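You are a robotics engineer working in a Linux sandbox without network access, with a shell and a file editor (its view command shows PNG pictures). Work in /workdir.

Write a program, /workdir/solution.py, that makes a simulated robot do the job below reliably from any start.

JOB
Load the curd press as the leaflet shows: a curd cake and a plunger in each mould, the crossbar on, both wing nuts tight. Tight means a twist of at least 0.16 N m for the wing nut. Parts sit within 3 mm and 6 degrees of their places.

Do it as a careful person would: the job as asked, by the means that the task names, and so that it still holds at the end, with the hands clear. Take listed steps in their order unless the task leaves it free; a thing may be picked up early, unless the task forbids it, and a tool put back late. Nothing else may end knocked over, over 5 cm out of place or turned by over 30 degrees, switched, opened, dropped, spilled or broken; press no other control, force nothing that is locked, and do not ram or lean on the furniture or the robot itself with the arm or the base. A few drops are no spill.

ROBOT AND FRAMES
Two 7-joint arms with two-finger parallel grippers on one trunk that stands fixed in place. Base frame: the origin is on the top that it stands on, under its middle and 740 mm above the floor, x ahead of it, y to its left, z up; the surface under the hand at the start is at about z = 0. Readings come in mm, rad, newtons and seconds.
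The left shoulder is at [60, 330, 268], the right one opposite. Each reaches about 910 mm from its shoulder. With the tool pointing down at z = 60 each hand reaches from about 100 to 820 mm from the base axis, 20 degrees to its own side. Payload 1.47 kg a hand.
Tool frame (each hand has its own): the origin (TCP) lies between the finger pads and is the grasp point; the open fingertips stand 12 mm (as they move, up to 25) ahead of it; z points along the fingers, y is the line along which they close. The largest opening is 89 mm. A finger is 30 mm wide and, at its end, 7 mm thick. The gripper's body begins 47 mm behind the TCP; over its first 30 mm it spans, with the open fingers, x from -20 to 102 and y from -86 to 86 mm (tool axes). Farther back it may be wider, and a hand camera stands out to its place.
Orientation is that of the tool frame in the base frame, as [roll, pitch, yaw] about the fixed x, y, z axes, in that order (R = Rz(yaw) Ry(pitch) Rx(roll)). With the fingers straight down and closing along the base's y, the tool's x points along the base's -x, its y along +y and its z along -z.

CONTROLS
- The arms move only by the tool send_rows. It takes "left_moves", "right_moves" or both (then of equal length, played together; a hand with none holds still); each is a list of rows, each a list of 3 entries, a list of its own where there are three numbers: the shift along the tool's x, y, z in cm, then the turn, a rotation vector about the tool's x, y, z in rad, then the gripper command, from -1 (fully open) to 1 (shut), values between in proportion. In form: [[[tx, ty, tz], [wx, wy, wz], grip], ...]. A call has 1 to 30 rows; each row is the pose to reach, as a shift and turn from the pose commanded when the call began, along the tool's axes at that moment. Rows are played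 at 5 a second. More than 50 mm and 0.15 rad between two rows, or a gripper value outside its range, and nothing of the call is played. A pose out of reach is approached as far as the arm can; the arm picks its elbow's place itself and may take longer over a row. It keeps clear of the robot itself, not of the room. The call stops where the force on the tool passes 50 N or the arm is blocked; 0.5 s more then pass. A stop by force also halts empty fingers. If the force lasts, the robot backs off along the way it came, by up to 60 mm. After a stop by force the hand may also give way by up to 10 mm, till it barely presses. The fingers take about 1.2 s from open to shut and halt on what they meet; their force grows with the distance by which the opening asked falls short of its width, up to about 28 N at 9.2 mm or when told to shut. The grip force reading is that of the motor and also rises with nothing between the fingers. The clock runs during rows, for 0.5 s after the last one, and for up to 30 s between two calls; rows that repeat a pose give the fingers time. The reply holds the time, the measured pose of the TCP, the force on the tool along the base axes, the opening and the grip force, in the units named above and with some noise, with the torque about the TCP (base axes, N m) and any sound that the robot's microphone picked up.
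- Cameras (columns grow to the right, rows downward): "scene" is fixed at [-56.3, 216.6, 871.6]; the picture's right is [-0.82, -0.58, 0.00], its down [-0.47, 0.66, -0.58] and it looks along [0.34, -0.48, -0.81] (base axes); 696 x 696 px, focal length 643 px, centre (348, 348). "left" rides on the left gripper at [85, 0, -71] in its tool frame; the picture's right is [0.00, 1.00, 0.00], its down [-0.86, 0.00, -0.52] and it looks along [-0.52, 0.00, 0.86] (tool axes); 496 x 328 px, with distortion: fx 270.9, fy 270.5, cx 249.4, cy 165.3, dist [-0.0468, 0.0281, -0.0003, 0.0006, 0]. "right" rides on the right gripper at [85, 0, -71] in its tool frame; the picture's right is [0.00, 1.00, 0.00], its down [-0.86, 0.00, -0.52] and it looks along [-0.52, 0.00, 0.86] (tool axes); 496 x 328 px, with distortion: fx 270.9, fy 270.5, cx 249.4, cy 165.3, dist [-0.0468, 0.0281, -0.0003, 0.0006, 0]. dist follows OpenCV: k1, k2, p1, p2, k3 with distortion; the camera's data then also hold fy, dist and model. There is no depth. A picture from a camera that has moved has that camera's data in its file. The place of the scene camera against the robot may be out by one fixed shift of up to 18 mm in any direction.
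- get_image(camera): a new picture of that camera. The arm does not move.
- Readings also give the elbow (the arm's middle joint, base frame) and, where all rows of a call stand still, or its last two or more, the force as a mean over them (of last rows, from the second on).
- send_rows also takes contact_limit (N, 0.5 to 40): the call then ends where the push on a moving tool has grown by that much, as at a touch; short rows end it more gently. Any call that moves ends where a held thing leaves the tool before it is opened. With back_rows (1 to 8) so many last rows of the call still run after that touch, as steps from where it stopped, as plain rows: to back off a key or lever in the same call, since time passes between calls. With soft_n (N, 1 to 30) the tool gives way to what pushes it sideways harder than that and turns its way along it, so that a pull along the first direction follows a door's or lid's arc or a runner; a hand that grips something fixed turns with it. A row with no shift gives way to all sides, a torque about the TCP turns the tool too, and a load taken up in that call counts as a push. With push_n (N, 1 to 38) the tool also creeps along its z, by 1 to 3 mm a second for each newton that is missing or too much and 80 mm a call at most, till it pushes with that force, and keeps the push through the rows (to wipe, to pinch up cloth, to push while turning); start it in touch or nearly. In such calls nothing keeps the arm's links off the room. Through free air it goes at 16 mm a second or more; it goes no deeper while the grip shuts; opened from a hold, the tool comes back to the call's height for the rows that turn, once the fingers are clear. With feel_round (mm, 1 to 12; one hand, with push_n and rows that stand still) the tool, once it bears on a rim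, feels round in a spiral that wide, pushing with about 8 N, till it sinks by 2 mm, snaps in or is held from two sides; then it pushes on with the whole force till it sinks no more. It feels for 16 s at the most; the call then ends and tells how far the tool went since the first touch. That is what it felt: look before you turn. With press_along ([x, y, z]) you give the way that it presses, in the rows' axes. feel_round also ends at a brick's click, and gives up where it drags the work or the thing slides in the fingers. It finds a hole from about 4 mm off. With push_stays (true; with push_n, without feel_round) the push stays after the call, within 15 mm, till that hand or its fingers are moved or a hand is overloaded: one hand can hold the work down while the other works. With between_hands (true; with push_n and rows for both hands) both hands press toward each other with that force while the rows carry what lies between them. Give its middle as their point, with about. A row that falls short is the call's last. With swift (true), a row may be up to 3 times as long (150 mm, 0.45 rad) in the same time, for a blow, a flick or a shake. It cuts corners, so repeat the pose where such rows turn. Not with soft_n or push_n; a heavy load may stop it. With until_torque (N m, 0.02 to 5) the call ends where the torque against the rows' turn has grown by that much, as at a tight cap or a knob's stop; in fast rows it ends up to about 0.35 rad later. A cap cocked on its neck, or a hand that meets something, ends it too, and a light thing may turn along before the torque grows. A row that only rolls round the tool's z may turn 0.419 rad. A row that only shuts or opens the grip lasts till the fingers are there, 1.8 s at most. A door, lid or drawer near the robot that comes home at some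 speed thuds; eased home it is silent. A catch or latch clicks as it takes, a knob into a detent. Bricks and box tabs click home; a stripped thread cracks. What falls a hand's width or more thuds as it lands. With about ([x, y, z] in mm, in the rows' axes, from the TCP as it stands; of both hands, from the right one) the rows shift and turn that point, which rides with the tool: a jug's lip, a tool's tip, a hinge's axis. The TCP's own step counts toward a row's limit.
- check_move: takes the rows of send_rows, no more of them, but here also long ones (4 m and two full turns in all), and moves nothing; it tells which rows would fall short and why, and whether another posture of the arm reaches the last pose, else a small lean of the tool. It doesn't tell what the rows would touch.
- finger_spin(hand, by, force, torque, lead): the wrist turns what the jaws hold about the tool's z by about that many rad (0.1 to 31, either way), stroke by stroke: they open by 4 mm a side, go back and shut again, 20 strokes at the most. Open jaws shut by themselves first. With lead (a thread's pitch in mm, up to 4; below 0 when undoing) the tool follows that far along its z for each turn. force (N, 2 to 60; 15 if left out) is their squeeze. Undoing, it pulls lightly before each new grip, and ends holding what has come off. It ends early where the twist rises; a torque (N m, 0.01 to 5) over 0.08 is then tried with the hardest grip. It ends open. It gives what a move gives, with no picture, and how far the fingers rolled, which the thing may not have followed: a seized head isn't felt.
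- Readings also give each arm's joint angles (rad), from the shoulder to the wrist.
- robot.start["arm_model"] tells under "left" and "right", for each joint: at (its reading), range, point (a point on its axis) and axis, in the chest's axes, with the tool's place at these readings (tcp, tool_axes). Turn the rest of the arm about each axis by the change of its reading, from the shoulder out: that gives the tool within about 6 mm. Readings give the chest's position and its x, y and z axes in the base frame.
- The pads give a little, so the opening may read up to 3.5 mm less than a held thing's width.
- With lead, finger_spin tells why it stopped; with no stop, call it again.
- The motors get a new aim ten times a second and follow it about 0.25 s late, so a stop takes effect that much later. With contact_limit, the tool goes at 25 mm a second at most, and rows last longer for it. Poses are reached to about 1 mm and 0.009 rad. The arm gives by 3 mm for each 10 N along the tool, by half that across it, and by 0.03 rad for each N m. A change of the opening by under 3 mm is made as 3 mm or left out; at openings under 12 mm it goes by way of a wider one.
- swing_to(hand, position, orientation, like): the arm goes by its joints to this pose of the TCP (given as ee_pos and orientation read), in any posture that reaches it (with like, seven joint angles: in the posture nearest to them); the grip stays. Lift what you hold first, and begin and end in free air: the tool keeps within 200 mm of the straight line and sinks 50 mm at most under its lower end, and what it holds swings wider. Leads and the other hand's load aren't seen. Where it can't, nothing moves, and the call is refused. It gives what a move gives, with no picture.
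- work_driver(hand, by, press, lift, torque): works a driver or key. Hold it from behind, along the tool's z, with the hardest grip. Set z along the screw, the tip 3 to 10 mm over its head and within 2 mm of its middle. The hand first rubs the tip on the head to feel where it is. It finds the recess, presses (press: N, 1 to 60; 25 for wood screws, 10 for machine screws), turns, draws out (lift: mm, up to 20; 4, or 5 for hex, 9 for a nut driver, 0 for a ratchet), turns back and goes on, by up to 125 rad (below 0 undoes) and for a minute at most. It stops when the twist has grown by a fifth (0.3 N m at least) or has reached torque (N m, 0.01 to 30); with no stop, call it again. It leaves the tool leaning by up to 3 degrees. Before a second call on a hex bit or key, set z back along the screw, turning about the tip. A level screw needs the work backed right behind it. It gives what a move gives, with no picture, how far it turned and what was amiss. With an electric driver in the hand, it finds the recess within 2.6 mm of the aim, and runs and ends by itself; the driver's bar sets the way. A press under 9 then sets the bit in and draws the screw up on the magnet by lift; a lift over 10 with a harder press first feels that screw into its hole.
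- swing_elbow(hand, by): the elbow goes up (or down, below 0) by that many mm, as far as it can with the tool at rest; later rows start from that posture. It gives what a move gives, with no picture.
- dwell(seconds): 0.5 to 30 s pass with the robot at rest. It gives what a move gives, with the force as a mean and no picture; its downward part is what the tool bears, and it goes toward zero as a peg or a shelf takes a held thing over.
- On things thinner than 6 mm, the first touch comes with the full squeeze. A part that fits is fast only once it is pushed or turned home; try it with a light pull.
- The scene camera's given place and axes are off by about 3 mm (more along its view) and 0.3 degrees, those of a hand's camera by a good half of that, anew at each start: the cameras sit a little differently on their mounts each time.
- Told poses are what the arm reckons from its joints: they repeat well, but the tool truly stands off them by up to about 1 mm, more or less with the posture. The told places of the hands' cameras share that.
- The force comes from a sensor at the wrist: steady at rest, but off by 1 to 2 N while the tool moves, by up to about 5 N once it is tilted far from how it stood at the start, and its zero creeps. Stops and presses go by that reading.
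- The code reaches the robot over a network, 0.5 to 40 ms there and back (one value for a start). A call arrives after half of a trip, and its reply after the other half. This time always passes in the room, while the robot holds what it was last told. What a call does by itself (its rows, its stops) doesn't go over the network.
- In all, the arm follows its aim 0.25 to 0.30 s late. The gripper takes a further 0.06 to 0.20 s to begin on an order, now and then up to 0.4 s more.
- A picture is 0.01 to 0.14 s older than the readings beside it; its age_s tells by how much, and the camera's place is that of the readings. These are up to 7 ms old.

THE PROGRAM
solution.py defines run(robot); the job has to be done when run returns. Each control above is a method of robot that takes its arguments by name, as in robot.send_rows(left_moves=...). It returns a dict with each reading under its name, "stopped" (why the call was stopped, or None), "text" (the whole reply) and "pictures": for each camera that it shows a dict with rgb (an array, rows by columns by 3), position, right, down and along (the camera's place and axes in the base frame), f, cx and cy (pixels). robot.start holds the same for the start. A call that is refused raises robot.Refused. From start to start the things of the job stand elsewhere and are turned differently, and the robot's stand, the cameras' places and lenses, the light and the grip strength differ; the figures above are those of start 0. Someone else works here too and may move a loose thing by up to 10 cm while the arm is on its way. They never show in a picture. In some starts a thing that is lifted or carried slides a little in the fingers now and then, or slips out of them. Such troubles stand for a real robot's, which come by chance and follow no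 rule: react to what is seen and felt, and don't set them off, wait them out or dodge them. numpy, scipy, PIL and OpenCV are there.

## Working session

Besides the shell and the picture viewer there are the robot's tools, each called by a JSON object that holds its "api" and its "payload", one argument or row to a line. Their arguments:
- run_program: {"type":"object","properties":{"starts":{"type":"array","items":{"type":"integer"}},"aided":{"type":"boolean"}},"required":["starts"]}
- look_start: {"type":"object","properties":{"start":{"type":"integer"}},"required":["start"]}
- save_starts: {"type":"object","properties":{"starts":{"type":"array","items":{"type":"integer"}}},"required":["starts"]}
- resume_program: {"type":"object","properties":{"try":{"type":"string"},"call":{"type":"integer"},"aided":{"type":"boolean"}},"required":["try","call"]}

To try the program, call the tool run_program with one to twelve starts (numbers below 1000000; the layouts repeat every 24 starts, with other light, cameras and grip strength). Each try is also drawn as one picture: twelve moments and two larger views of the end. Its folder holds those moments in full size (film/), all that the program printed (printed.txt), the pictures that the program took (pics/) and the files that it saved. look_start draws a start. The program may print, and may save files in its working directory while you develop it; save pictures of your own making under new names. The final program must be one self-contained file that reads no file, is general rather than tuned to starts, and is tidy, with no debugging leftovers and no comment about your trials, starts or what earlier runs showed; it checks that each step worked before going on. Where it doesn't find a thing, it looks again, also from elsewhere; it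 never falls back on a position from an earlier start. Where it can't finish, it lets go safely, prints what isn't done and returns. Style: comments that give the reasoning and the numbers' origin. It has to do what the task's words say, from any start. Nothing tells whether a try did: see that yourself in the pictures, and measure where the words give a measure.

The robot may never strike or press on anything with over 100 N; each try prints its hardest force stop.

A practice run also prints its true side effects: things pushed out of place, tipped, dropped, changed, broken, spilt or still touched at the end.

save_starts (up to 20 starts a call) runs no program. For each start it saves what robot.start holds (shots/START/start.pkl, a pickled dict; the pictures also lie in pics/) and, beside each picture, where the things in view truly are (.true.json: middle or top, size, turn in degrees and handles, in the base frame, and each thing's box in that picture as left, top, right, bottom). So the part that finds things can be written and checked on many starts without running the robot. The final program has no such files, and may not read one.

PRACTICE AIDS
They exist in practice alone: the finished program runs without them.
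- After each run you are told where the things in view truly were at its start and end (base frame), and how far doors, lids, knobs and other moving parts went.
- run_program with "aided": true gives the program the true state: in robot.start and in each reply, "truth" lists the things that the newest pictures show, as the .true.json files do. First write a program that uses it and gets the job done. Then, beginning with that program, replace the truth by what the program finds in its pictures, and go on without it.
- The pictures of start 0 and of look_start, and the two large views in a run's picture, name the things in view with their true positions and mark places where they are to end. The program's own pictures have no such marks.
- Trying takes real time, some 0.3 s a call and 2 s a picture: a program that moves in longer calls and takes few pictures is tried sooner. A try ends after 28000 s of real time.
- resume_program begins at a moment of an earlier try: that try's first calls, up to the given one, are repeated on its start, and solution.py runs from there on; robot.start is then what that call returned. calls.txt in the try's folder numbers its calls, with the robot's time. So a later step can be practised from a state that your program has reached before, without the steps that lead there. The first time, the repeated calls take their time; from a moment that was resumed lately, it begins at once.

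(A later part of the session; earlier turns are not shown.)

```bash
cd /workdir && wc -l src/*.py && cat src/a_head.py src/b_arm.py src/c_things.py
```

```text
   80 src/a_head.py
  143 src/b_arm.py
  178 src/c_things.py
  154 src/d_sight.py
  111 src/e_search.py
  278 src/f_motion.py
  620 src/g_job.py
 1564 total
"""Load the curd press: moulds, curd cakes, plungers, crossbar, wing nuts.

Lengths are in mm and angles in rad, in the base frame unless a name says otherwise.
"""
import collections
import contextlib
import functools
import itertools

import cv2
import numpy as np
from scipy import ndimage
from scipy.spatial.transform import Rotation

UP = np.array([0.0, 0.0, 1.0])


def unit(v):
    return v / np.maximum(np.linalg.norm(v, axis=-1, keepdims=True), 1e-9)


def wrap(angle, period=2 * np.pi):
    return (angle + period / 2) % period - period / 2


def turn(rotvec):
    return Rotation.from_rotvec(rotvec).as_matrix()


def turn_about(axis, angle):
    """Rotation matrices about x (0), y (1) or z (2), one for each angle."""
    angle = np.asarray(angle, float)
    i, j = (axis + 1) % 3, (axis + 2) % 3
    rot = np.zeros(angle.shape + (3, 3))
    rot[..., axis, axis] = 1
    rot[..., i, i] = rot[..., j, j] = np.cos(angle)
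    rot[..., j, i] = np.sin(angle)
    rot[..., i, j] = -np.sin(angle)
    return rot


def frame(pos=(0, 0, 0), rot=None):
    pose = np.eye(4)
    pose[:3, 3] = pos
    if rot is not None:
        pose[:3, :3] = rot
    return pose


def inverse(pose):
    return frame(-pose[:3, :3].T @ pose[:3, 3], pose[:3, :3].T)


def carry(pose, points):
    return np.asarray(points) @ pose[:3, :3].T + pose[:3, 3]


def raised(pose, by):
    return frame(by * UP) @ pose


def rolled(pose, angle):
    return pose @ frame(rot=turn_about(2, angle))


def standing(pos, yaw=0.0):
    return frame(pos, turn_about(2, yaw))


def pointing_down(pos, yaw):
    """A tool pose with the fingers down and the tool's x (the camera's side) at the bearing yaw."""
    return frame(pos, turn_about(2, yaw) @ np.diag([1.0, -1.0, -1.0]))


def yaw_of(pose):
    return np.arctan2(pose[1, 0], pose[0, 0])


def tilt_of(pose):
    return np.arccos(min(1.0, abs(pose[2, 2])))


# ---------------------------------------------------------------- the arms' geometry

# robot.start["arm_model"] with all joints at zero, measured from the shoulder: the arm then stands
# upright, joints 1, 3, 5, 7 turn about z and the others about y. The left arm is the right one's mirror image.
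PIVOTS = np.array([[0, 0, 0], [0, 0, 0], [0, 0, 293], [52.5, 0, 293],
                   [-25, 0, 635.5], [-25, 0, 635.5], [-101, 0, 732.5]])
TOOL_AT_ZERO = frame((-101, 0, 882.3), np.diag([-1.0, -1.0, 1.0]))

# The right arm's outline as capsules (link, end, end, radius), measured in pictures of the arm.
LINK_CAPSULES = [
    (0, (0, 0, -260), (0, 0, -113), 48), (1, (0, 0, -113), (0, 0, 0), 48), (1, (0, -8, 0), (0, 60, 0), 52),
    (2, (0, 82, -12), (0, 82, 105), 50), (2, (0, 80, 105), (0, 0, 110), 46), (2, (0, 0, 110), (0, 0, 200), 46),
    (3, (0, 0, 200), (52, 20, 293), 46), (3, (52, 25, 293), (52, -50, 293), 46),
    (4, (52, -70, 293), (-25, -70, 375), 44), (4, (-25, -70, 385), (-25, 0, 385), 42),
    (4, (-25, 0, 385), (-25, 0, 510), 42), (5, (-25, 0, 510), (-25, -60, 625), 40),
    (6, (-25, -55, 635), (-25, 15, 635), 42), (6, (-101, 0, 620), (-101, 0, 715), 44)]
# The same for the hand, in tool axes: body, the box on its back, camera, knuckles and open fingers.
HAND_CAPSULES = [
    ((3, -20, -125), (3, 20, -125), 38), ((4, -25, -78), (4, 25, -78), 34), ((-42, 0, -108), (-42, 0, -90), 20),
    ((55, 0, -110), (93, 0, -82), 20), ((0, 70, -62), (0, 46, -2), 18), ((0, -70, -62), (0, -46, -2), 18)]
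# The camera mast between the arms: foot, pole and head.
MAST_CAPSULES = [((0, 0, 20), (0, 0, 50), 42), ((3, 0, 120), (-170, 0, 750), 24), ((-110, 0, 810), (-170, 0, 810), 70)]


def balls(a, b, radius):
    """A capsule as a row of spheres (x, y, z, radius)."""
    count = int(np.ceil(np.linalg.norm(np.subtract(b, a)) / (0.9 * radius))) + 1
    return np.c_[np.linspace(a, b, count), np.full(count, radius)]


def gap_between(a, b):
    """The least gap between two sets of spheres, for each of the postures along the first axis."""
    pa, pb = a[..., :3], b[..., :3]
    square = (pa ** 2).sum(-1)[..., :, None] + (pb ** 2).sum(-1)[..., None, :] - 2 * pa @ np.swapaxes(pb, -1, -2)
    return (np.sqrt(np.maximum(square, 0)) - a[..., :, None, 3] - b[..., None, :, 3]).min((-1, -2))


MAST = np.vstack([balls(*capsule) for capsule in MAST_CAPSULES])


class Arm:
    """Forward and inverse kinematics of one arm, and the room that it takes up."""

    def __init__(self, side, start):
        model = start["arm_model"][side]
        self.sense = np.array([-1 if side == "left" and i % 2 == 0 else 1 for i in range(7)])
        self.roll = np.eye(7)[6] * self.sense      # the joint motion that rolls the tool about its z
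        self.shoulder = np.add(start["chest position"], model["point"][0])
        self.low, self.high = np.transpose(model["range"])
        rows = [(link, ball * (1, self.sense[0], 1, 1)) for link, *shape in LINK_CAPSULES for ball in balls(*shape)]
        rows += [(7, np.r_[carry(TOOL_AT_ZERO, ball[:3]), ball[3]]) for shape in HAND_CAPSULES for ball in balls(*shape)]
        self.link = np.array([link for link, _ in rows])
        self.shape = np.array([ball for _, ball in rows])

    def links(self, q):
        """Rotation and shift of links 0 to 7 for postures q (n by 7)."""
        q = np.atleast_2d(q) * self.sense
        rots = [np.tile(np.eye(3), (len(q), 1, 1))]
        shifts = [np.tile(self.shoulder, (len(q), 1))]
        for i, pivot in enumerate(PIVOTS):
            rots.append(rots[-1] @ turn_about(1 if i % 2 else 2, q[:, i]))
            shifts.append(shifts[-1] + (rots[-2] - rots[-1]) @ pivot)
        return np.stack(rots, 1), np.stack(shifts, 1)

    def tool(self, q):
        rots, shifts = self.links(q)
        poses = np.tile(np.eye(4), (len(rots), 1, 1))
        poses[:, :3, :3], poses[:, :3, 3] = rots[:, 7], shifts[:, 7]
        return poses @ TOOL_AT_ZERO

    def spheres(self, q):
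        rots, shifts = self.links(q)
        centres = np.einsum("nsij,sj->nsi", rots[:, self.link], self.shape[:, :3]) + shifts[:, self.link]
        return np.concatenate([centres, np.broadcast_to(self.shape[:, 3:], centres.shape[:2] + (1,))], -1)

    def own_gap(self, spheres):
        """The gap from the hand and wrist to the arm's own column and upper arm, and from the arm to the mast."""
        link = self.link
        return np.minimum.reduce([gap_between(spheres[:, link >= 6], spheres[:, link <= 2]),
                                  gap_between(spheres[:, link == 4], spheres[:, link == 0]),
                                  gap_between(spheres[:, link == 7], spheres[:, link == 3]),
                                  gap_between(spheres[:, link >= 3], MAST)])

    def stop_gap(self, q):
        return np.minimum(q - self.low, self.high - q).min(-1)

    def postures(self, pose, step=0.06):
        """All postures that put the tool at pose, with joint 7 tried in steps.

        Joint 7 fixes the wrist's centre, its distance from the shoulder fixes the elbow's bend, and the
        elbow must swivel to where the forearm is square to the axis of joint 6.
        """
        q7 = np.arange(self.low[6], self.high[6], step)
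        rot6 = pose[:3, :3] @ TOOL_AT_ZERO[:3, :3].T @ turn_about(2, -q7)
        reach = pose[:3, 3] + rot6 @ (PIVOTS[5] - TOOL_AT_ZERO[:3, 3]) - self.shoulder
        upper, fore = PIVOTS[3], PIVOTS[4] - PIVOTS[3]
        bend = ((reach ** 2).sum(1) - upper @ upper - fore @ fore) / (2 * np.linalg.norm(upper) * np.linalg.norm(fore))
        q4 = np.arctan2(upper[0], upper[2]) - np.arctan2(fore[0], fore[2]) + np.arccos(np.clip(bend, -1, 1))
        rot4 = turn_about(1, q4)
        line = unit(upper + rot4 @ fore)
        normal = np.cross([0, 1, 0], line)
        way, axis6 = unit(reach), rot6[:, :, 1]
        along = (way * axis6).sum(1)
        aside = axis6 - along[:, None] * way
        swivel = -(rot4[:, :, 2] * line).sum(1) * along / (
            (rot4[:, :, 2] * normal).sum(1) * np.linalg.norm(aside, axis=1) + 1e-12)
        valid = (abs(bend) < 1) & (abs(swivel) < 1)
        cos = np.clip(swivel, -1, 1)[:, None]
        found = []
        for side, flip in itertools.product((1, -1), (1, -1)):
            out = cos * unit(aside) + side * np.sqrt(1 - cos ** 2) * np.cross(way, unit(aside))
            rot3 = np.stack([way, out, np.cross(way, out)], 2) @ np.stack([line, normal, np.cross(line, normal)], 1)
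            wrist = np.swapaxes(rot3 @ rot4, 1, 2) @ rot6
            found.append(np.c_[np.arctan2(flip * rot3[:, 1, 2], flip * rot3[:, 0, 2]),
                               flip * np.arccos(np.clip(rot3[:, 2, 2], -1, 1)),
                               np.arctan2(flip * rot3[:, 2, 1], -flip * rot3[:, 2, 0]), q4,
                               np.arctan2(-wrist[:, 0, 1], wrist[:, 1, 1]),
                               np.arctan2(-wrist[:, 2, 0], wrist[:, 2, 2]), q7][valid] * self.sense)
        q = np.vstack(found)
        return q[self.stop_gap(q) > 0]

    def follow(self, q, poses):
        """Postures (poses by n by 7) that lead from each of q through the poses with the least joint motion,
        and whether each got there."""
        q, path, arrived = np.array(q, float, ndmin=2), [], True
        axes = np.array([[0, i % 2, 1 - i % 2] for i in range(7)]) * self.sense[:, None]
        for pose in poses:
            for _ in range(4):
                rots, shifts = self.links(q)
                tip = rots[:, 7] @ TOOL_AT_ZERO[:3, 3] + shifts[:, 7]
                spin = np.einsum("nkij,kj->nki", rots[:, :7], axes)
                pivot = np.einsum("nkij,kj->nki", rots[:, :7], PIVOTS) + shifts[:, :7]
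                # 300 mm, a link's length, makes shifts and turns comparable.
                jac = np.concatenate([np.cross(spin, tip[:, None] - pivot) / 300, spin], 2)
                left = pose[:3, :3] @ np.swapaxes(rots[:, 7] @ TOOL_AT_ZERO[:3, :3], 1, 2)
                error = np.c_[(pose[:3, 3] - tip) / 300, Rotation.from_matrix(left).as_rotvec()]
                move = jac @ np.linalg.solve(np.swapaxes(jac, 1, 2) @ jac + 1e-4 * np.eye(6), error[..., None])
                q = q + np.clip(move[..., 0], -0.3, 0.3)
            arrived = arrived & (abs(error).max(1) < 0.003)
            path.append(q)
        return np.array(path), arrived


# ---------------------------------------------------------------- the things and the hand as shapes

class Solid:
    """A block, rod or tube that stands upright in pose, for gaps and lines of sight."""

    def __init__(self, pose, half_x, half_y, bottom, top, is_round=False, bore=0):
        self.back = inverse(pose @ frame((0, 0, (bottom + top) / 2)))
        self.half, self.is_round, self.bore = np.array([half_x, half_y, (top - bottom) / 2]), is_round, bore

    def distance(self, points):
        local = carry(self.back, points)
        out = abs(local) - self.half
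        if self.is_round:
            radius = np.hypot(local[..., 0], local[..., 1])
            wall = np.maximum(radius - self.half[0], self.bore - radius if self.bore else -np.inf)
            out = np.stack([wall, out[..., 2]], -1)
        return np.linalg.norm(np.maximum(out, 0), axis=-1) + np.minimum(out.max(-1), 0)

    def hides(self, points, eye):
        """Whether it lies between each point and the eye. It is shrunk so that it just clears its own edges,
        and a ray that only cuts a corner doesn't count, as rims are rounded by up to 3 mm."""
        shrink = 0.15 - np.minimum(self.distance(points), 0)[:, None]
        half, start = self.half - shrink, carry(self.back, points)
        ray = carry(self.back, eye) - start + 1e-9
        cuts = (np.stack([-half, half]) - start) / ray
        enter, leave = np.maximum(cuts.min(0).max(1), 0), np.minimum(cuts.max(0).min(1), 1)
        if self.is_round:
            square = (ray[:, :2] ** 2).sum(1)
            nearest = -(start * ray)[:, :2].sum(1) / square
            miss = ((start + nearest[:, None] * ray)[:, :2] ** 2).sum(1)
            chord = np.sqrt(np.maximum(half[:, 0] ** 2 - miss, 0) / square)
            enter, leave = np.maximum(enter, nearest - chord), np.minimum(leave, nearest + chord)
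            widest = miss + square * np.maximum((enter - nearest) ** 2, (leave - nearest) ** 2)
            leave = np.where(widest < (self.bore + 0.15) ** 2, 0, leave)
        return (leave - enter) * np.linalg.norm(ray, axis=1) > 3.1


def block(half_x, half_y, bottom, top, x=0):
    return x, (half_x, half_y, bottom, top)


def rod(radius, bottom, top, x=0, bore=0):
    return x, (radius, radius, bottom, top, True, bore)


def ring(radius, z, x=0, weight=1.0, bevel=0):
    """An edge is a function that gives its corners as seen from the eye, and a weight for how sharp it is.

    A rounded rim (bevel is its radius, below 0 for a lower rim) shows where it turns away from the eye.
    """
    out = turn_about(2, np.linspace(0, 2 * np.pi, 73))[:, :, 0]

    def corners(eye):
        core = (x, 0, z - bevel) + (radius - abs(bevel)) * out
        view = eye - core
        return core + unit(abs(bevel * view[:, 2:]) * out + bevel * abs((view * out).sum(1, keepdims=True)) * UP) * abs(bevel)
    return corners, weight


def path(corners, weight=1.0):
    return (lambda eye: np.array(corners, float)), weight


def oblong(half_x, half_y, z, weight=1.0):
    return path([(half_x * i, half_y * j, z) for i, j in ((1, 1), (-1, 1), (-1, -1), (1, -1), (1, 1))], weight)


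def flanks(low, high, x=0, weight=1.0):
    """The two lines where a rod or cone, given by (radius, z) at its ends, turns away from the eye."""
    def corners(eye, side):
        slope = (high[0] - low[0]) / (high[1] - low[1])
        reach = (low[0] + slope * (eye[2] - low[1])) / (np.hypot(eye[0] - x, eye[1]) + 1e-9)
        angle = np.arctan2(eye[1], eye[0] - x) + side * np.arccos(np.clip(reach, -1, 1))
        return np.array([(x + r * np.cos(angle), r * np.sin(angle), z) for r, z in (low, high)])
    return [(functools.partial(corners, side=side), weight) for side in (1, -1)]


TRAY_TOP, SEAT_X, POST_X, POST_TOP = 26, 43, 100, 150
HEIGHT = {"press": TRAY_TOP, "leaflet": 0, "mould": 62, "cake": 42, "plunger": 52, "bar": 18, "nut": 21}
WING = np.array([(9.5, 0, 2.8), (15.8, 0, 5), (20.9, 0, 13), (19.6, 0, 20.8), (13, 0, 20.8), (7.6, 0, 11.6)])

# Each thing in its own frame (the middle of its foot, z up), as measured in the hand cameras' pictures.
SOLIDS = {
    "press": [block(125, 60, 0, 22), block(86, 51, 22, TRAY_TOP), rod(4, 22, POST_TOP, POST_X), rod(4, 22, POST_TOP, -POST_X)],
    "mould": [rod(30, 0, 62, bore=27)],
    "cake": [rod(25, 0, 42)],
    "plunger": [rod(26, 0, 9.6), rod(11.4, 9.6, 52)],
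    "bar": [block(120, 16, 0, 18)],
    "nut": [rod(9.5, 0, 11), block(4, 1.6, 8, 21, 17), block(4, 1.6, 8, 21, -17)],
    "leaflet": [block(153, 210, -120, 0)]}
EDGES = {
    "press": [oblong(124.6, 59.5, 21.7), oblong(124.4, 59.3, 1.8, 0.3), oblong(83.6, 49.6, 30.2),
              *[edge for end in (1, -1) for edge in (ring(31.9, 29, end * SEAT_X, 0.4), ring(3, 149.7, end * POST_X, 2),
                                                     *flanks((3.85, 28), (3.85, 149), end * POST_X))]],
    "mould": [ring(29.9, 61.7), ring(26.75, 61.7), ring(30, 0, weight=0.3), *flanks((29.7, 0), (29.7, 62), weight=0.6)],
    "cake": [ring(24.9, 41.6, bevel=3), ring(24.9, 0.6, weight=0.6, bevel=-3), *flanks((25, 3), (25, 39))],
    "plunger": [ring(26.1, 10, bevel=1), ring(25.7, 0, weight=0.5, bevel=-1), ring(11.5, 51.6, bevel=1.5), ring(11.4, 9.5),
                *flanks((11.4, 10), (11.4, 50))],
    "bar": [oblong(119.9, 15.9, 18), oblong(119.8, 15.75, 0.2), ring(4.5, 18, POST_X, 3), ring(4.5, 18, -POST_X, 3)],
    "nut": [ring(4, 11.1, weight=2), ring(8, 11.1), ring(9.5, 0), *flanks((9.3, 0), (7.8, 11), weight=0.5),
            *[path(WING * (end, 1, 1) + (0, face, 0), 0.5) for end in (1, -1) for face in (1.6, -1.6)]],
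    "leaflet": [oblong(153, 210, 0)]}


class Thing:
    def __init__(self, kind, pose):
        self.kind, self.pose = kind, pose
        self.squash = np.ones(3)      # a soft thing's size along its axes, as shares of its size at rest

    def point(self, share):
        """The point on its axis at that share of its height."""
        return carry(self.pose, (0, 0, share * HEIGHT[self.kind]))

    def solids(self):
        return [Solid(self.pose @ frame((x, 0, 0)), *shape) for x, shape in SOLIDS[self.kind]]

    def outline(self, eye, spacing):
        """Points along its edges, as far as it doesn't hide them itself: places and directions (own frame), weights."""
        own_eye, found = carry(inverse(self.pose), eye) / self.squash, []
        for corners, weight in EDGES[self.kind]:
            corners = corners(own_eye)
            steps = np.diff(corners, axis=0)
            ends = np.cumsum(np.linalg.norm(steps, axis=1))
            count = max(int(ends[-1] / spacing), 2 * min(len(steps), 6))
            along = (np.arange(count) + 0.5) * ends[-1] / count
            piece = np.searchsorted(ends, along)
            ways = unit(steps[piece])
            found.append(np.c_[corners[piece + 1] - (ends[piece] - along)[:, None] * ways, ways, np.full(count, weight)])
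        found = np.vstack(found)
        found = found[~hidden(found[:, :3], own_eye, Thing(self.kind, np.eye(4)).solids())]
        return found * np.r_[self.squash, self.squash, 1]


def hidden(points, eye, solids):
    return np.any([np.zeros(len(points), bool)] + [solid.hides(points, eye) for solid in solids], 0)


def solids_of(things):
    return [solid for thing in things for solid in thing.solids()]


def fingertip(opening):
    """How far the fingertips stand ahead of the TCP: they swing on 50 mm links, from 12 (open) to 25."""
    return np.sqrt(50 ** 2 - ((opening - 22) / 2) ** 2) - 25


def skin(xs, ys, zs):
    """Points on a box's faces, 8 mm apart at most."""
    axes = [np.linspace(a, b, int((b - a) / 8) + 2) for a, b in (xs, ys, zs)]
    points = np.stack(np.meshgrid(*axes), -1).reshape(-1, 3)
    return points[((points == points.min(0)) | (points == points.max(0))).any(1)]


def finger_parts(opening):
    """The fingers' tips, shanks and links in tool axes, as measured in pictures of the hand."""
    half, tip = opening / 2, fingertip(opening)
    knuckle = np.array([0, np.interp(opening, (0, 56, 89), (46, 70, 79)), np.interp(opening, (0, 56, 89), (-40, -52, -66))])
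    parts = [skin((-15, 15), (half, half + 7), (tip - 10, tip)), skin((-15, 15), (half, half + 12), (tip - 45, tip - 10)),
             np.vstack([skin((-10, 10), (-7, 7), (-7, 7)) + centre for centre in np.linspace([0, half + 8, tip - 44], knuckle, 4)])]
    return parts + [part * (1, -1, 1) for part in parts]


# The rest of the hand: palm, body, the box on its back, the camera and its bracket.
HAND_SKIN = np.vstack([skin((-22, 31), (-51, 51), (-55, -47)), skin((-31, 36), (-50, 50), (-100, -80)),
                       skin((-57, -32), (-16, 16), (-100, -80)), np.linspace((38, 0, -113), (80, 0, -87), 8),
                       skin((-13, 13), (-12, 12), (-13, 13)) @ turn([0, -0.54, 0]).T + (92, 0, -81)])


def least_gap(points, poses, obstacles):
    """The least gap between points that ride through the poses and the obstacles."""
    points = np.concatenate([carry(pose, points) for pose in poses])
    return min([solid.distance(points).min() for solid in obstacles], default=np.inf)


def hand_gap(poses, opening, obstacles):
    return least_gap(np.vstack([HAND_SKIN, *finger_parts(opening)]), poses, obstacles)
```

```bash
cd /workdir && cat src/g_job.py
```

```text
# ---------------------------------------------------------------- the job

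# The leaflet's order, with the places of the parts' feet in the press's frame: each stands on the one before.
STEPS = [("mould", (SEAT_X, 0, TRAY_TOP)), ("mould", (-SEAT_X, 0, TRAY_TOP)),
         ("cake", (SEAT_X, 0, TRAY_TOP)), ("cake", (-SEAT_X, 0, TRAY_TOP)),
         ("plunger", (SEAT_X, 0, 68)), ("plunger", (-SEAT_X, 0, 68)),
         ("bar", (0, 0, 120)), ("nut", (POST_X, 0, 138)), ("nut", (-POST_X, 0, 138))]

# width: between the fingers when held; asked: the opening asked; opened: the same with about 6 mm of air to each side;
# tips: the fingertips' height over the foot; offsets: the grip's distance from the middle, away from the camera;
# enters: the foot's height over its place when it first meets something; leaves: the same when it is let go.
Handling = collections.namedtuple("Handling", "width asked opened tips offsets enters leaves")
HANDLING = {
    "mould": Handling(59, 0, 73, 37, (0,), 5, 0),
    # A cake gives: at 44 mm it is held with 3 N, half of what would dent it.
    "cake": Handling(44.5, 44, 63, 24, (0,), 62, 0),
    "plunger": Handling(22.7, 0, 42, 30, (0,), 20, 0),
    # Off its middle, so that one of its holes is in the picture.
    "bar": Handling(32, 0, 47, 1.5, (30, 70), 30, 0),
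    # Across the wings' tips, which leaves the bore in view. It sinks onto the post till the thread begins.
    "nut": Handling(41.6, 0, 55, 6, (0,), 12, 7.3)}
HOVER_FOOT = CRUISE_FLOOR + 15      # the height of a carried part's foot
HOLDING_FORCE = 0.7                 # empty fingers read up to 0.3 N, and on a soft cake 1.4 or more
SURE = 0.4                          # things in view match with 0.5 to 0.9 of their outline, mere clutter with 0.3
# Where a part catches on a rim or a post it is tried to the sides, by steps that the posts' tapered tips take up.
ASIDES = 1.2 * np.array([(0, 0), (0, 0), (1, 0), (-1, 0), (0, 1), (0, -1), (1, 1), (-1, -1), (1, -1), (-1, 1)])

# What stands low on the table of the robot itself: the mast's foot and plate, and the arms' columns with their flanges.
ROBOT_FEET = [Solid(np.eye(4), 48, 48, 0, 85, True), Solid(np.eye(4), 72, 27, 85, 105),
              *[Solid(frame((60, y, 0)), radius, radius, 0, top, True) for y in (330, -330) for radius, top in ((65, 15), (48, 160))]]

RING_PLAY = 1.3                   # how far a mould can slide in its ring on the tray
HUB_WIDTH, HUB_TOP = 17, 149      # a nut's hub, once the nut is down on the bar
TWIST = 0.27                      # N m: the 0.16 asked, the thread's friction (0.03) and four times the reading's noise


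def looking_down(eye, yaw):
    """A tool pose that leans so that the camera, at eye, looks nearly straight down."""
    rot = pointing_down((0, 0, 0), yaw)[:3, :3] @ turn_about(1, 0.45)
    return frame(eye - rot @ CAMERA_PLACE, rot)


def upright(thing):
    """Its pose stood straight under its top, which is what pictures from above show best."""
    return standing(thing.point(1) - HEIGHT[thing.kind] * UP, yaw_of(thing.pose))


def contact_of(kind, offset=0):
    """The middle of the pads' contact in the frame of the part that they hold, with the tool's axes."""
    contact = pointing_down((-offset, 0, (HANDLING[kind].tips + HEIGHT[kind]) / 2), 0)
    return rolled(contact, np.pi / 2) if kind == "nut" else contact


def tcp_to_contact(kind):
    handling = HANDLING[kind]
    return frame((0, 0, fingertip(handling.width) - (HEIGHT[kind] - handling.tips) / 2))


def hold_of(kind, offset=0, lean=0):
    """The tool's pose in the frame of the part that it holds."""
    return contact_of(kind, offset) @ frame(rot=turn_about(1, lean)) @ inverse(tcp_to_contact(kind))


def yaws_of(kind):
    """The turns about its axis that leave a part as it was."""
    return YAWS[::6] if kind in ("bar", "nut") else YAWS


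def spread_of(kind, shift, tilt):
    return shift, shift, shift, *(tilt * (0.3 if kind == "bar" else 1),) * 2, {"bar": shift / 150, "nut": shift / 20}.get(kind, 0)


def release_pose(kind, goal, in_hand):
    """The tool's pose for letting go of a part over goal, and from how far above it the last, slow way begins."""
    handling = HANDLING[kind]
    tool = goal @ inverse(in_hand)
    lift = handling.leaves
    if kind == "cake":      # the fingers don't fit into the mould: they stop 2 mm over its rim, and the cake drops
        lift = goal[2, 3] + HEIGHT["mould"] + 2 - carry(tool, np.vstack(finger_parts(handling.width)))[:, 2].min()
    return raised(tool, lift), handling.enters + 10 - lift


def load_spheres(kind, in_hand):
    return np.c_[carry(in_hand, body_points(kind)[:40]), np.full(40, 8)]


class Job:
    def __init__(self, robot):
        readings, self.tall = dict(robot.start), [Solid(np.eye(4), 2000, 2000, 0, UNSEEN_TOP)]
        self.hand, idle = Hand(robot, "right", readings, self.tall), Hand(robot, "left", readings, self.tall)
        self.hand.other, idle.other = idle, self.hand
        self.press, self.leaflet = None, []
        self.loose, self.placed = [], []
        self.refuted = []                       # where a close look did not find the part that a survey had shown
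        self.held = self.in_hand = None         # the part in the fingers, and its pose in the tool's frame
        self.stood = None                       # where the part stood that is on its way to the press
        self.done = self.failures = 0

    def use(self, hand):
        """One arm works at a time, while the other is parked."""
        hand.other.park()
        self.hand = hand
        return hand

    def things(self, but=None):
        return [thing for thing in [self.press] + self.leaflet + self.loose + self.placed if thing and thing is not but]

    def obstacles(self, but=None):
        return solids_of(self.things(but)) + ROBOT_FEET

    # ---- finding the parts

    def overview(self, eye):
        columns = [([looking_down(eye, yaw)], 0) for yaw in YAWS[3::6]]
        for hand in (self.hand, self.hand.other):
            with contextlib.suppress(Trouble):
                self.use(hand).reach(columns)
                return [hand.look()]
        return []

    def look_round(self, point):
        """Pictures of a point from four sides."""
        hand, pictures = self.hand, []
        for yaw in yaw_of(hand.aim) + np.pi / 2 * np.arange(4):
            columns = [([pointing_down((*point[:2], height), yaw + by) @ frame((30, 0, 0))], 3 * abs(by))
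                       for by in (0, 0.35, -0.35) for height in (225, 290)]
            with contextlib.suppress(Trouble):
                hand.reach(columns)
                pictures.append(hand.look())
        return pictures

    def best(self, view, kind, count):
        """Up to count things of a kind. The parts are laid out round the press, so far ones count for less."""
        ranked = []
        for mark, thing in search(view, kind, self.things(), ROBOT_FEET):
            if self.press:
                mark *= np.interp(np.linalg.norm((thing.pose - self.press.pose)[:2, 3]), (550, 750), (1, 0))
            if mark > 0.33:
                ranked.append((sum(np.linalg.norm(spot - thing.point(0.5)) < 12 for spot in self.refuted) - mark, thing))
        return [thing for _, thing in sorted(ranked, key=lambda pair: pair[0])[:count]]

    def find_press(self, view):
        known = self.press
        if known:
            seen = Thing("press", known.pose)
            if measure(seen, view.pictures, SEARCH_SPREAD["press"], solids_of(self.placed)) < SURE:
                seen = next((thing for mark, thing in search(view, "press", self.leaflet, ROBOT_FEET) if mark > 0.25), seen)
            if apart(seen.pose, known.pose) > 8:      # its two ends look alike: it counts as turned the least
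                self.move_press(rolled(seen.pose, np.pi * round((yaw_of(known.pose) - yaw_of(seen.pose)) / np.pi)))
        else:
            self.press = next(iter(self.best(view, "press", 1)), None)

    def survey(self):
        """Look over the table for the press, the leaflet and all parts still to go in; from elsewhere if one is missing."""
        wanted, pictures = collections.Counter(kind for kind, _ in STEPS[len(self.placed):]), []
        for x, shift in ((270, 0), (380, 90), (190, -90)):
            stations = [y + shift for y in (-500, -310, -120, 70, 260, 450)]
            stations = [y for y in stations if not self.press or abs(y - self.press.pose[1, 3]) < 420]
            for y in sorted(stations, reverse=self.hand.side == "left"):
                pictures += self.overview(np.array([x, y, 480]))
            if not pictures:
                continue
            view, self.loose = Overhead(pictures), []
            self.find_press(view)
            self.leaflet = self.leaflet or self.best(view, "leaflet", 1)
            # Large things first: they rule out their own edges as parts of smaller ones.
            for kind in sorted(wanted, key=("bar", "mould", "plunger", "cake", "nut").index):
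                self.loose += self.best(view, kind, wanted[kind])
            if self.press and self.leaflet and len(self.loose) == wanted.total():
                break
        if not self.press:
            raise Missing("the press is nowhere to be seen")
        # Hands may go low within 200 mm of the things found; beyond that they stay high.
        spots = np.array([thing.pose[:2, 3] for thing in self.loose + [self.press]] + [self.hand.pose[:2, 3]] * bool(self.done))
        low, high = spots.min(0) - 200, spots.max(0) + 200
        fence = [(0, low[1] - 1000), (0, high[1] + 1000), (high[0] + 1000, 0)]
        self.tall[:] = solids_of(self.leaflet) + [Solid(frame((x, y, 0)), 1000, 1000, 0, UNSEEN_TOP) for x, y in fence]

    def calibrate(self):
        """The camera sits some 2 mm off its told place. Seen from all sides, the press shows by how much."""
        hand, press, others = self.hand, Thing("press", self.press.pose), solids_of(self.things(self.press))
        if hand.calibrated:
            return
        pictures = self.look_round(press.point(0))
        shares = [measure(press, pictures, (3, 3, 0, 0, 0, 0.01), others, None, (2,) * 3 + (0.004,) * 3) for _ in range(2)]
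        if len(pictures) < 2 or shares[-1] < 0.5:
            hand.mount[:] = 0
            raise Missing(f"the {hand.side} camera does not see the press well")
        self.move_press(press.pose)
        hand.calibrated = True

    def move_press(self, pose):
        pose = standing((*pose[:2, 3], self.press.pose[2, 3]), yaw_of(pose))
        by = pose @ inverse(self.press.pose)
        for thing in [self.press] + self.placed:
            thing.pose = by @ thing.pose

    # ---- choosing a grip

    def whim(self):
        """A random cost that grows with each mishap, so that what has failed is tried another way."""
        return self.failures * self.hand.random.random()

    def column(self, kind, near, tool, foot, but=None):
        """The poses from cruising height down to near and on to tool, with a cost that grows as the fingers' room shrinks.

        foot is the height of the part's foot at the end.
        """
        top = raised(near, max(HOVER_FOOT - foot - near[2, 3] + tool[2, 3], 5))
        gap = hand_gap(between(top, near, 15) + between(near, tool, 8), HANDLING[kind].opened, self.obstacles(but))
        return [([top] + between(top, near, 80) + [tool], max(0, 14 - gap) / 3 + self.whim())] if gap > 1.5 else []

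    def pick_columns(self, thing, hold):
        # From afar a tilt is known to 5 degrees; on a board's edge (10 mm thick) a small part leans by twice that or more.
        kind, pose = thing.kind, upright(thing) if tilt_of(thing.pose) < 0.15 else thing.pose
        back = frame((0, 0, HANDLING[kind].tips - HEIGHT[kind] - 20))
        grasps = [rolled(pose, yaw) @ hold for yaw in yaws_of(kind)]
        return [column for grasp in grasps for column in self.column(kind, grasp @ back, grasp, pose[2, 3], thing)]

    def place_columns(self, kind, in_hand, place):
        """Columns that end where the part is let go. All but the bar may be turned at will."""
        columns = []
        for yaw in YAWS[::6] if kind == "bar" else np.r_[YAWS, YAWS + np.pi / 12]:
            tool, approach = release_pose(kind, rolled(self.press.pose @ frame(place), yaw), in_hand)
            columns += self.column(kind, raised(tool, approach), tool, (tool @ in_hand)[2, 3])
        return columns

    def plan(self, kind, place):
        """The part, hold, posture and column for which picking and placing together take the least effort.

        The other hand takes over, or the hand leans against the part's axis, only where there is no room otherwise.
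        """
        things = [thing for thing in self.loose if thing.kind == kind]
        all_leans = [(0,)] if kind == "bar" else [(0,), (0.3, -0.3)]
        for leans, hand in itertools.product(all_leans if things else [], (self.hand, self.hand.other)):
            self.use(hand)
            plans = []
            for offset, lean in itertools.product(HANDLING[kind].offsets, leans):
                hold = hold_of(kind, offset, lean)
                hand.load = load_spheres(kind, inverse(hold))
                there, cost_there, _ = hand.choices(self.place_columns(kind, inverse(hold), place))
                for thing in things:
                    columns = self.pick_columns(thing, hold)
                    here, cost, number = hand.choices(columns)
                    cost = cost + 0.4 * effort(here, hand.joints) + offset / 20
                    cost += (cost_there + effort(here[:, None], there, True)).min(1, initial=np.inf)
                    plans += [(cost[i], thing, hold, here[i], columns[number[i]][0]) for i in np.flatnonzero(cost < np.inf)]
            hand.load = hand.load[:0]
            if plans:
                return min(plans, key=lambda plan: plan[0])[1:]
        raise Missing(f"no {kind} is in reach")

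    # ---- picking

    def fetch(self, kind, place):
        thing, hold, posture, poses = self.plan(kind, place)
        hand = self.hand
        self.calibrate()
        hand.grip(HANDLING[kind].opened)
        hand.swing(posture)
        self.take(thing, hold, poses)
        self.loose.remove(thing)
        self.stood, hand.load = thing.pose, load_spheres(kind, self.in_hand)
        hand.rise(hand.aim[2, 3] + HOVER_FOOT - thing.pose[2, 3])

    def see_standing(self, thing, pictures, starts):
        """Measure a part that stands by itself, and return its share in the last picture.

        Its tilt is the least sure: it counts as upright unless that fits clearly worse.
        """
        kind, others, guesses = thing.kind, solids_of(self.things(thing)), []
        for pose in starts:
            guesses += [(upright(Thing(kind, pose)), spread_of(kind, 4, 0), 0), (pose, spread_of(kind, 4, 0.15), 0.05)]
        measure_likeliest(thing, pictures, guesses, others)
        return measure(thing, pictures[-1:], (0.5, 0.5, 0.1, 0, 0, 0), others)

    def take(self, thing, hold, poses):
< truncated lines 280-333 >
...ess", self.press.pose)
        beside = [Thing(self.held.kind, picture.tool @ self.in_hand)] if self.held else []
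        others = solids_of(self.things(self.press) + beside)
        guesses = [(press.pose, (1.5, 1.5, 0.3, 0, 0, 0.004), 0), (press.pose, (5, 5, 0.3, 0, 0, 0.05), 0.1)]
        if measure_likeliest(press, [picture], guesses, others) < 0.3:
            raise Missing("the press is not where it was")
        if apart(press.pose, self.press.pose) > 2:      # more than the measuring error: it has been nudged
            self.move_press(press.pose)
        # The camera's bearing is off by a little, which counts for more at the press's foot than up at the place.
        measure(press, [picture], (1, 1, 0.3, 0.004, 0.004, 0), others, frame(picture.eye))
        goal = standing(carry(press.pose, place), yaw_of(press.pose))
        if kind in ("cake", "plunger"):      # they go into the mould, which has some play in its ring
            mould = self.placed[self.done % 2]
            seen = Thing("mould", goal @ frame((0, 0, TRAY_TOP - place[2])))
            if measure(seen, [picture], (1.5, 1.5, 0.3, 0, 0, 0), solids_of(self.things(mould) + beside)) > SURE:
                goal[:2, 3] = seen.pose[:2, 3]
        return goal

    def align(self, kind, place):
        goal = self.see_place(self.see_held(), kind, place)
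        yaw = yaw_of(inverse(goal) @ self.hand.pose @ self.in_hand)
        tool, approach = release_pose(kind, rolled(goal, np.pi * round(yaw / np.pi) if kind == "bar" else yaw), self.in_hand)
        if hand_gap([tool], HANDLING[kind].opened, self.obstacles()) < 1:
            raise Trouble(f"the {kind} has slid so far that the fingers would be in the way")
        return tool, approach

    def lower(self, tool, approach, beyond):
        """Go down to tool, and by beyond farther, till the part touches. Return how far over tool that was."""
        hand = self.hand
        hand.go(raised(tool, approach - 5), 3)
        hand.line(raised(tool, -beyond), 1.2 if self.held.kind == "nut" else 2, contact_limit=3)
        return hand.aim[2, 3] - tool[2, 3]

    def goes_on(self, kind, tool, approach):
        """Lower the part onto its place, and tell whether it got there."""
        hand, before = self.hand, self.in_hand
        if kind == "nut":
            # On the post's tip it stands only 2 to 5 mm lower than on top of it, too little for the camera to tell:
            # a first touch with the hub's rim gives the top's height.
            beside = tool @ frame((0, 5, 0))
            top = self.lower(beside, approach, 3)
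            hand.go(raised(beside, top + 4), 3)
            return self.lower(tool, top + 9, 5 - top) < top - 1.8
        if kind == "cake":
            # The mould's rim can turn a cake in the fingers with too little force to be felt, and inside the mould
            # too little of it shows: it is drawn out once more for a look.
            arrived = self.lower(tool, approach, 0) < 2.5
            hand.go(raised(tool, approach), 4)
            self.see_held()
            if apart(before, self.in_hand) > 7:
                raise Trouble("the cake has shifted in the fingers")
            return arrived and self.lower(tool, approach, 0) < 2.5
        return self.lower(tool, approach, 3) < 2.5

    def put(self, kind, place):
        hand = self.hand
        self.see_held()
        hand.reach(self.place_columns(kind, self.in_hand, place))
        hand.go(raised(*self.align(kind, place)))
        for aside in ASIDES:
            tool, approach = self.align(kind, place)
            tool = frame((*aside, 0)) @ tool
            if self.goes_on(kind, tool, approach):
                break
            hand.go(raised(tool, approach), 4)
        else:
            raise Trouble(f"the {kind} will not go on")
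        thing = self.seated(kind, place, yaw_of(tool @ self.in_hand))
        self.let_go()
        hand.rise(tool[2, 3] + 45)
        self.check(thing, place)
        self.placed.append(thing)
        self.stood = None
        hand.rise(CRUISE_FLOOR + 45)

    def seated(self, kind, place, yaw):
        return Thing(kind, standing(carry(self.press.pose, place) + HANDLING[kind].leaves * UP, yaw))

    def let_go(self):
        hand = self.hand
        hand.grip(HANDLING[self.held.kind].opened)
        self.held, hand.load = None, hand.load[:0]

    def is_seated(self, thing, goal):
        """Whether it stands within the 3 mm and 6 degrees asked. A cake is brought to the middle afterwards."""
        off = thing.pose[:3, 3] - goal[:3, 3] - HANDLING[thing.kind].leaves * UP
        return np.hypot(*off[:2]) < (7 if thing.kind == "cake" else 3) and off[2] < 3.5 and tilt_of(thing.pose) < np.radians(6)

    def check(self, thing, place):
        picture, seen = self.hand.look(), Thing(thing.kind, thing.pose)
        share = measure(seen, [picture], spread_of(thing.kind, 1.5, 0.03), solids_of(self.things(thing)))
        if share < 0.3 or not self.is_seated(seen, self.see_place(picture, "", place)):
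            raise Trouble(f"the {thing.kind} does not sit in its place")

    def centre_cake(self, place):
        """A falling cake bounces to the mould's wall and can drag the mould to its ring, over 3 mm in all.

        Led once round in its ring and back to the middle, the mould sweeps the cake to the middle as well.
        """
        hand, mould, hold = self.hand, self.placed[self.done % 2], hold_of("mould")
        hand.grip(HANDLING["mould"].opened)
        try:
            self.take(mould, hold, hand.reach(self.pick_columns(mould, hold)))
            goal = self.see_place(self.see_held(), "mould", place)
            middle = frame((*(goal - hand.pose @ self.in_hand)[:2, 3], 0)) @ hand.pose
            hand.play([frame(turn_about(2, angle) @ (RING_PLAY, 0, 0)) @ middle for angle in np.arange(12) * np.pi / 5] + [middle] * 3)
            self.let_go()
        finally:
            mould.pose = self.seated("mould", place, 0).pose
        hand.rise(middle[2, 3] + 60)
        self.check(mould, place)
        hand.rise(CRUISE_FLOOR + 45)

    # ---- tightening

    def hub_grip(self, nut, lean):
        """A tool pose with the fingertips round the hub of a nut that is down, as low as they can roll over the bar."""
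        hinge = unit(np.cross(UP, nut.pose[:3, 3] - self.hand.arm.shoulder))
        low = frame((*nut.pose[:2, 3], HUB_TOP), turn(lean * hinge)) @ pointing_down((fingertip(HUB_WIDTH) - 7) * UP, 0)
        bar = next(thing for thing in self.placed if thing.kind == "bar").solids()
        rolls = [rolled(low, yaw) for yaw in YAWS]
        return raised(low, max(0, 2.5 - min(hand_gap(rolls, width, bar) for width in (HUB_WIDTH, HANDLING["nut"].opened))))

    def reach_nut(self, nut):
        """Take an open hand above a nut, in a posture that leaves the wrist half a turn and a bit clockwise.

        Close to its own column the arm has no room for that, unless the hand leans away from it.
        """
        for hand in (self.hand, self.hand.other):
            self.use(hand)
            found, grips = [], [self.hub_grip(nut, lean) for lean in (0, 0.1, 0.2, 0.3)]
            for low in [rolled(grip, yaw) for grip in grips for yaw in YAWS]:
                q, cost = hand.ways([raised(low, 55), low])
                if len(q) and least_gap(HAND_SKIN, [rolled(low, angle) for angle in YAWS[:7]], self.obstacles(nut)) > 10:
                    rolls = hand.arm.follow(q, [low])[0][0] + np.linspace(-0.1, np.pi + 0.2, 12)[:, None, None] * hand.arm.roll
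                    slack = hand.slack(rolls.reshape(-1, 7), False).reshape(12, -1).min(0)
                    cost += effort(q, hand.joints) + np.maximum(0, 20 - slack) / 4 + 25 * tilt_of(low) + self.whim()
                    found += [(c, posture, low) for c, posture in zip(cost[slack >= 0], q[slack >= 0])]
            if found:
                _, posture, low = min(found, key=lambda way: way[0])
                self.calibrate()
                hand.grip(HANDLING["nut"].opened)
                hand.swing(posture)
                return low
        raise Trouble("no hand has room to turn the wing nut")

    def see_nut(self, nut, place):
        """A picture, and from it the turn and height of a nut on its post; returns the post's place."""
        picture = self.hand.look()
        goal = self.see_place(picture, "nut", place)
        guesses = [(rolled(raised(goal, 4), yaw), (1, 1, 3, 0, 0, 0.3), 0) for yaw in YAWS[:6]]
        if measure_likeliest(nut, [picture], guesses, solids_of(self.things(nut))) < 0.3:
            raise Trouble("the wing nut is not to be seen on its post")
        return goal

    def twist(self, pose):
        """Turn to pose, and return the mean torque with which the nut then holds against the hand."""
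        self.hand.play([pose] * 5)
        return self.hand.reading("moment")[2]

    def grip_hub(self):
        self.hand.grip(0)
        if abs(self.hand.width - HUB_WIDTH) > 7:
            raise Trouble("the fingers did not close on the wing nut's hub")

    def tighten(self, nut, place):
        """Run a nut down by half turns and then tighten it by feel.

        The fingers take it by the hub, so that their edges drive the wings: a grip on the wings' tips cams out.
        """
        planned, low = nut.pose, self.reach_nut(nut)
        hand, opened = self.hand, HANDLING["nut"].opened
        low[:2, 3] += (self.see_nut(nut, place) - planned)[:2, 3]
        angle = (yaw_of(low) - yaw_of(nut.pose)) % np.pi
        hand.go(raised(rolled(low, angle), 55))
        if hand.line(rolled(low, angle), 4, contact_limit=5) > 3:
            raise Trouble("the fingers met something beside the wing nut")
        zero, free, careful, firm = self.twist(hand.aim), hand.reading("contact_force"), 0, 0
        self.grip_hub()
        for _ in range(80):      # 12 half turns bring it down from the thread's start
            if angle > np.pi - 0.03:
                # The arm gives by 0.15 mm for each N: the post's push tells where its middle is.
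                low[:2, 3] += 0.1 * (hand.reading("contact_force") - free)[:2]
                hand.grip(opened)
                hand.go(rolled(low, angle))
                hand.roll(-np.pi, 0.33)
                self.grip_hub()
                angle -= np.pi
            # A roll overshoots its stop. So once the nut bears it is turned by small steps, each worth 0.04 N m.
            if careful:
                angle, careful = angle + 0.06, careful - 1
            else:
                careful = 6 * ("torque" in hand.roll(np.pi - angle, 0.2, until_torque=0.1))
                angle = wrap(yaw_of(inverse(low) @ hand.aim) - np.pi / 2) + np.pi / 2
            torque = self.twist(rolled(low, angle)) - zero
            careful = 6 if torque > 0.08 else careful
            # A torque that is enough but grows no more would mean that the press turns along.
            firm += torque > TWIST - 0.06
            if firm > 6 or torque > TWIST and self.twist(rolled(low, angle)) - zero > TWIST - 0.04:
                break
        else:
            raise Trouble("the wing nut does not get tight")
        hand.grip(opened)
        hand.rise(low[2, 3] + 50)
        self.see_nut(nut, place)
        if nut.pose[2, 3] > place[2] + 3.5:
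            raise Trouble("the wing nut is stuck above the bar")

    # ---- mishaps

    def put_back(self):
        """Set the held part down where it stood; if there is no way there, on whatever is under it."""
        hand, thing = self.hand, self.held
        with contextlib.suppress(Trouble):
            hand.rise(hand.aim[2, 3] + HOVER_FOOT - (hand.aim @ self.in_hand)[2, 3])
            tools = [rolled(self.stood, yaw) @ inverse(self.in_hand) for yaw in yaws_of(thing.kind)]
            hand.go(hand.reach([column for tool in tools
                                for column in self.column(thing.kind, raised(tool, 25), tool, self.stood[2, 3])])[-2])
        hand.line(raised(hand.aim, self.stood[2, 3] - 5 - (hand.aim @ self.in_hand)[2, 3]), 2, contact_limit=3)
        thing.pose, self.stood = hand.pose @ self.in_hand, None
        self.loose.append(thing)

    def clear_hand(self):
        """Put back what the hand still carries, open it and take it up."""
        hand = self.hand
        if self.held and self.stood is not None and self.holds():
            self.put_back()
        self.held, hand.load = None, hand.load[:0]
        hand.grip(max(hand.opening, hand.width + 14 * (hand.reading("finger_force") > HOLDING_FORCE)))
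        hand.rise(CRUISE_FLOOR + 60)

    def look_at_place(self, kind, place):
        """A part that was let go or lost may have come to sit in its place after all, or stand askew there."""
        thing = self.seated(kind, place, yaw_of(self.press.pose))
        pictures, seat = self.look_round(thing.point(0)), thing.pose
        starts = [raised(rolled(seat, yaw), lift) for yaw in (YAWS[:6] if kind == "nut" else [0]) for lift in (0, 10)]
        if pictures:
            self.see_standing(thing, pictures, starts)
            others = solids_of(self.things())
            if measure(thing, pictures, (0.1, 0.1, 0.1, 0, 0, 0), others) * colour_share(thing, pictures, others) > SURE:
                if self.is_seated(thing, self.press.pose @ frame(place)):
                    self.placed.append(self.seated(kind, place, yaw_of(thing.pose)))
                else:
                    self.loose.append(thing)
                return True
        return False

    # ---- the whole

    def step(self, kind, place):
        """One step of the leaflet, tried again after a mishap."""
        missing = not self.press
        for self.failures in range(10):
            try:
                if self.failures:
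                    self.clear_hand()
                if self.stood is not None:
                    self.stood, missing = None, not self.look_at_place(kind, place)
                if missing:
                    self.survey()
                    missing = False
                if len(self.placed) == self.done:
                    self.fetch(kind, place)
                    self.put(kind, place)
                if kind == "cake":
                    self.centre_cake(place)
                if kind == "nut":
                    self.tighten(self.placed[-1], place)
                return True
            except Trouble as trouble:
                print(f"{kind}: {trouble}")
                missing = missing or isinstance(trouble, Missing)
        return False

    def work(self):
        for hand in (self.hand, self.hand.other):
            hand.rise(UNSEEN_TOP + 70)
        while self.done < len(STEPS) and self.step(*STEPS[self.done]):
            self.done += 1
        with contextlib.suppress(Trouble):
            self.clear_hand()
            self.hand.park()
        left = ", ".join(kind for kind, _ in STEPS[self.done:])
        print(f"Not done: {left}." if left else "The press is loaded and both wing nuts are tight.")


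def run(robot):
    Job(robot).work()
```

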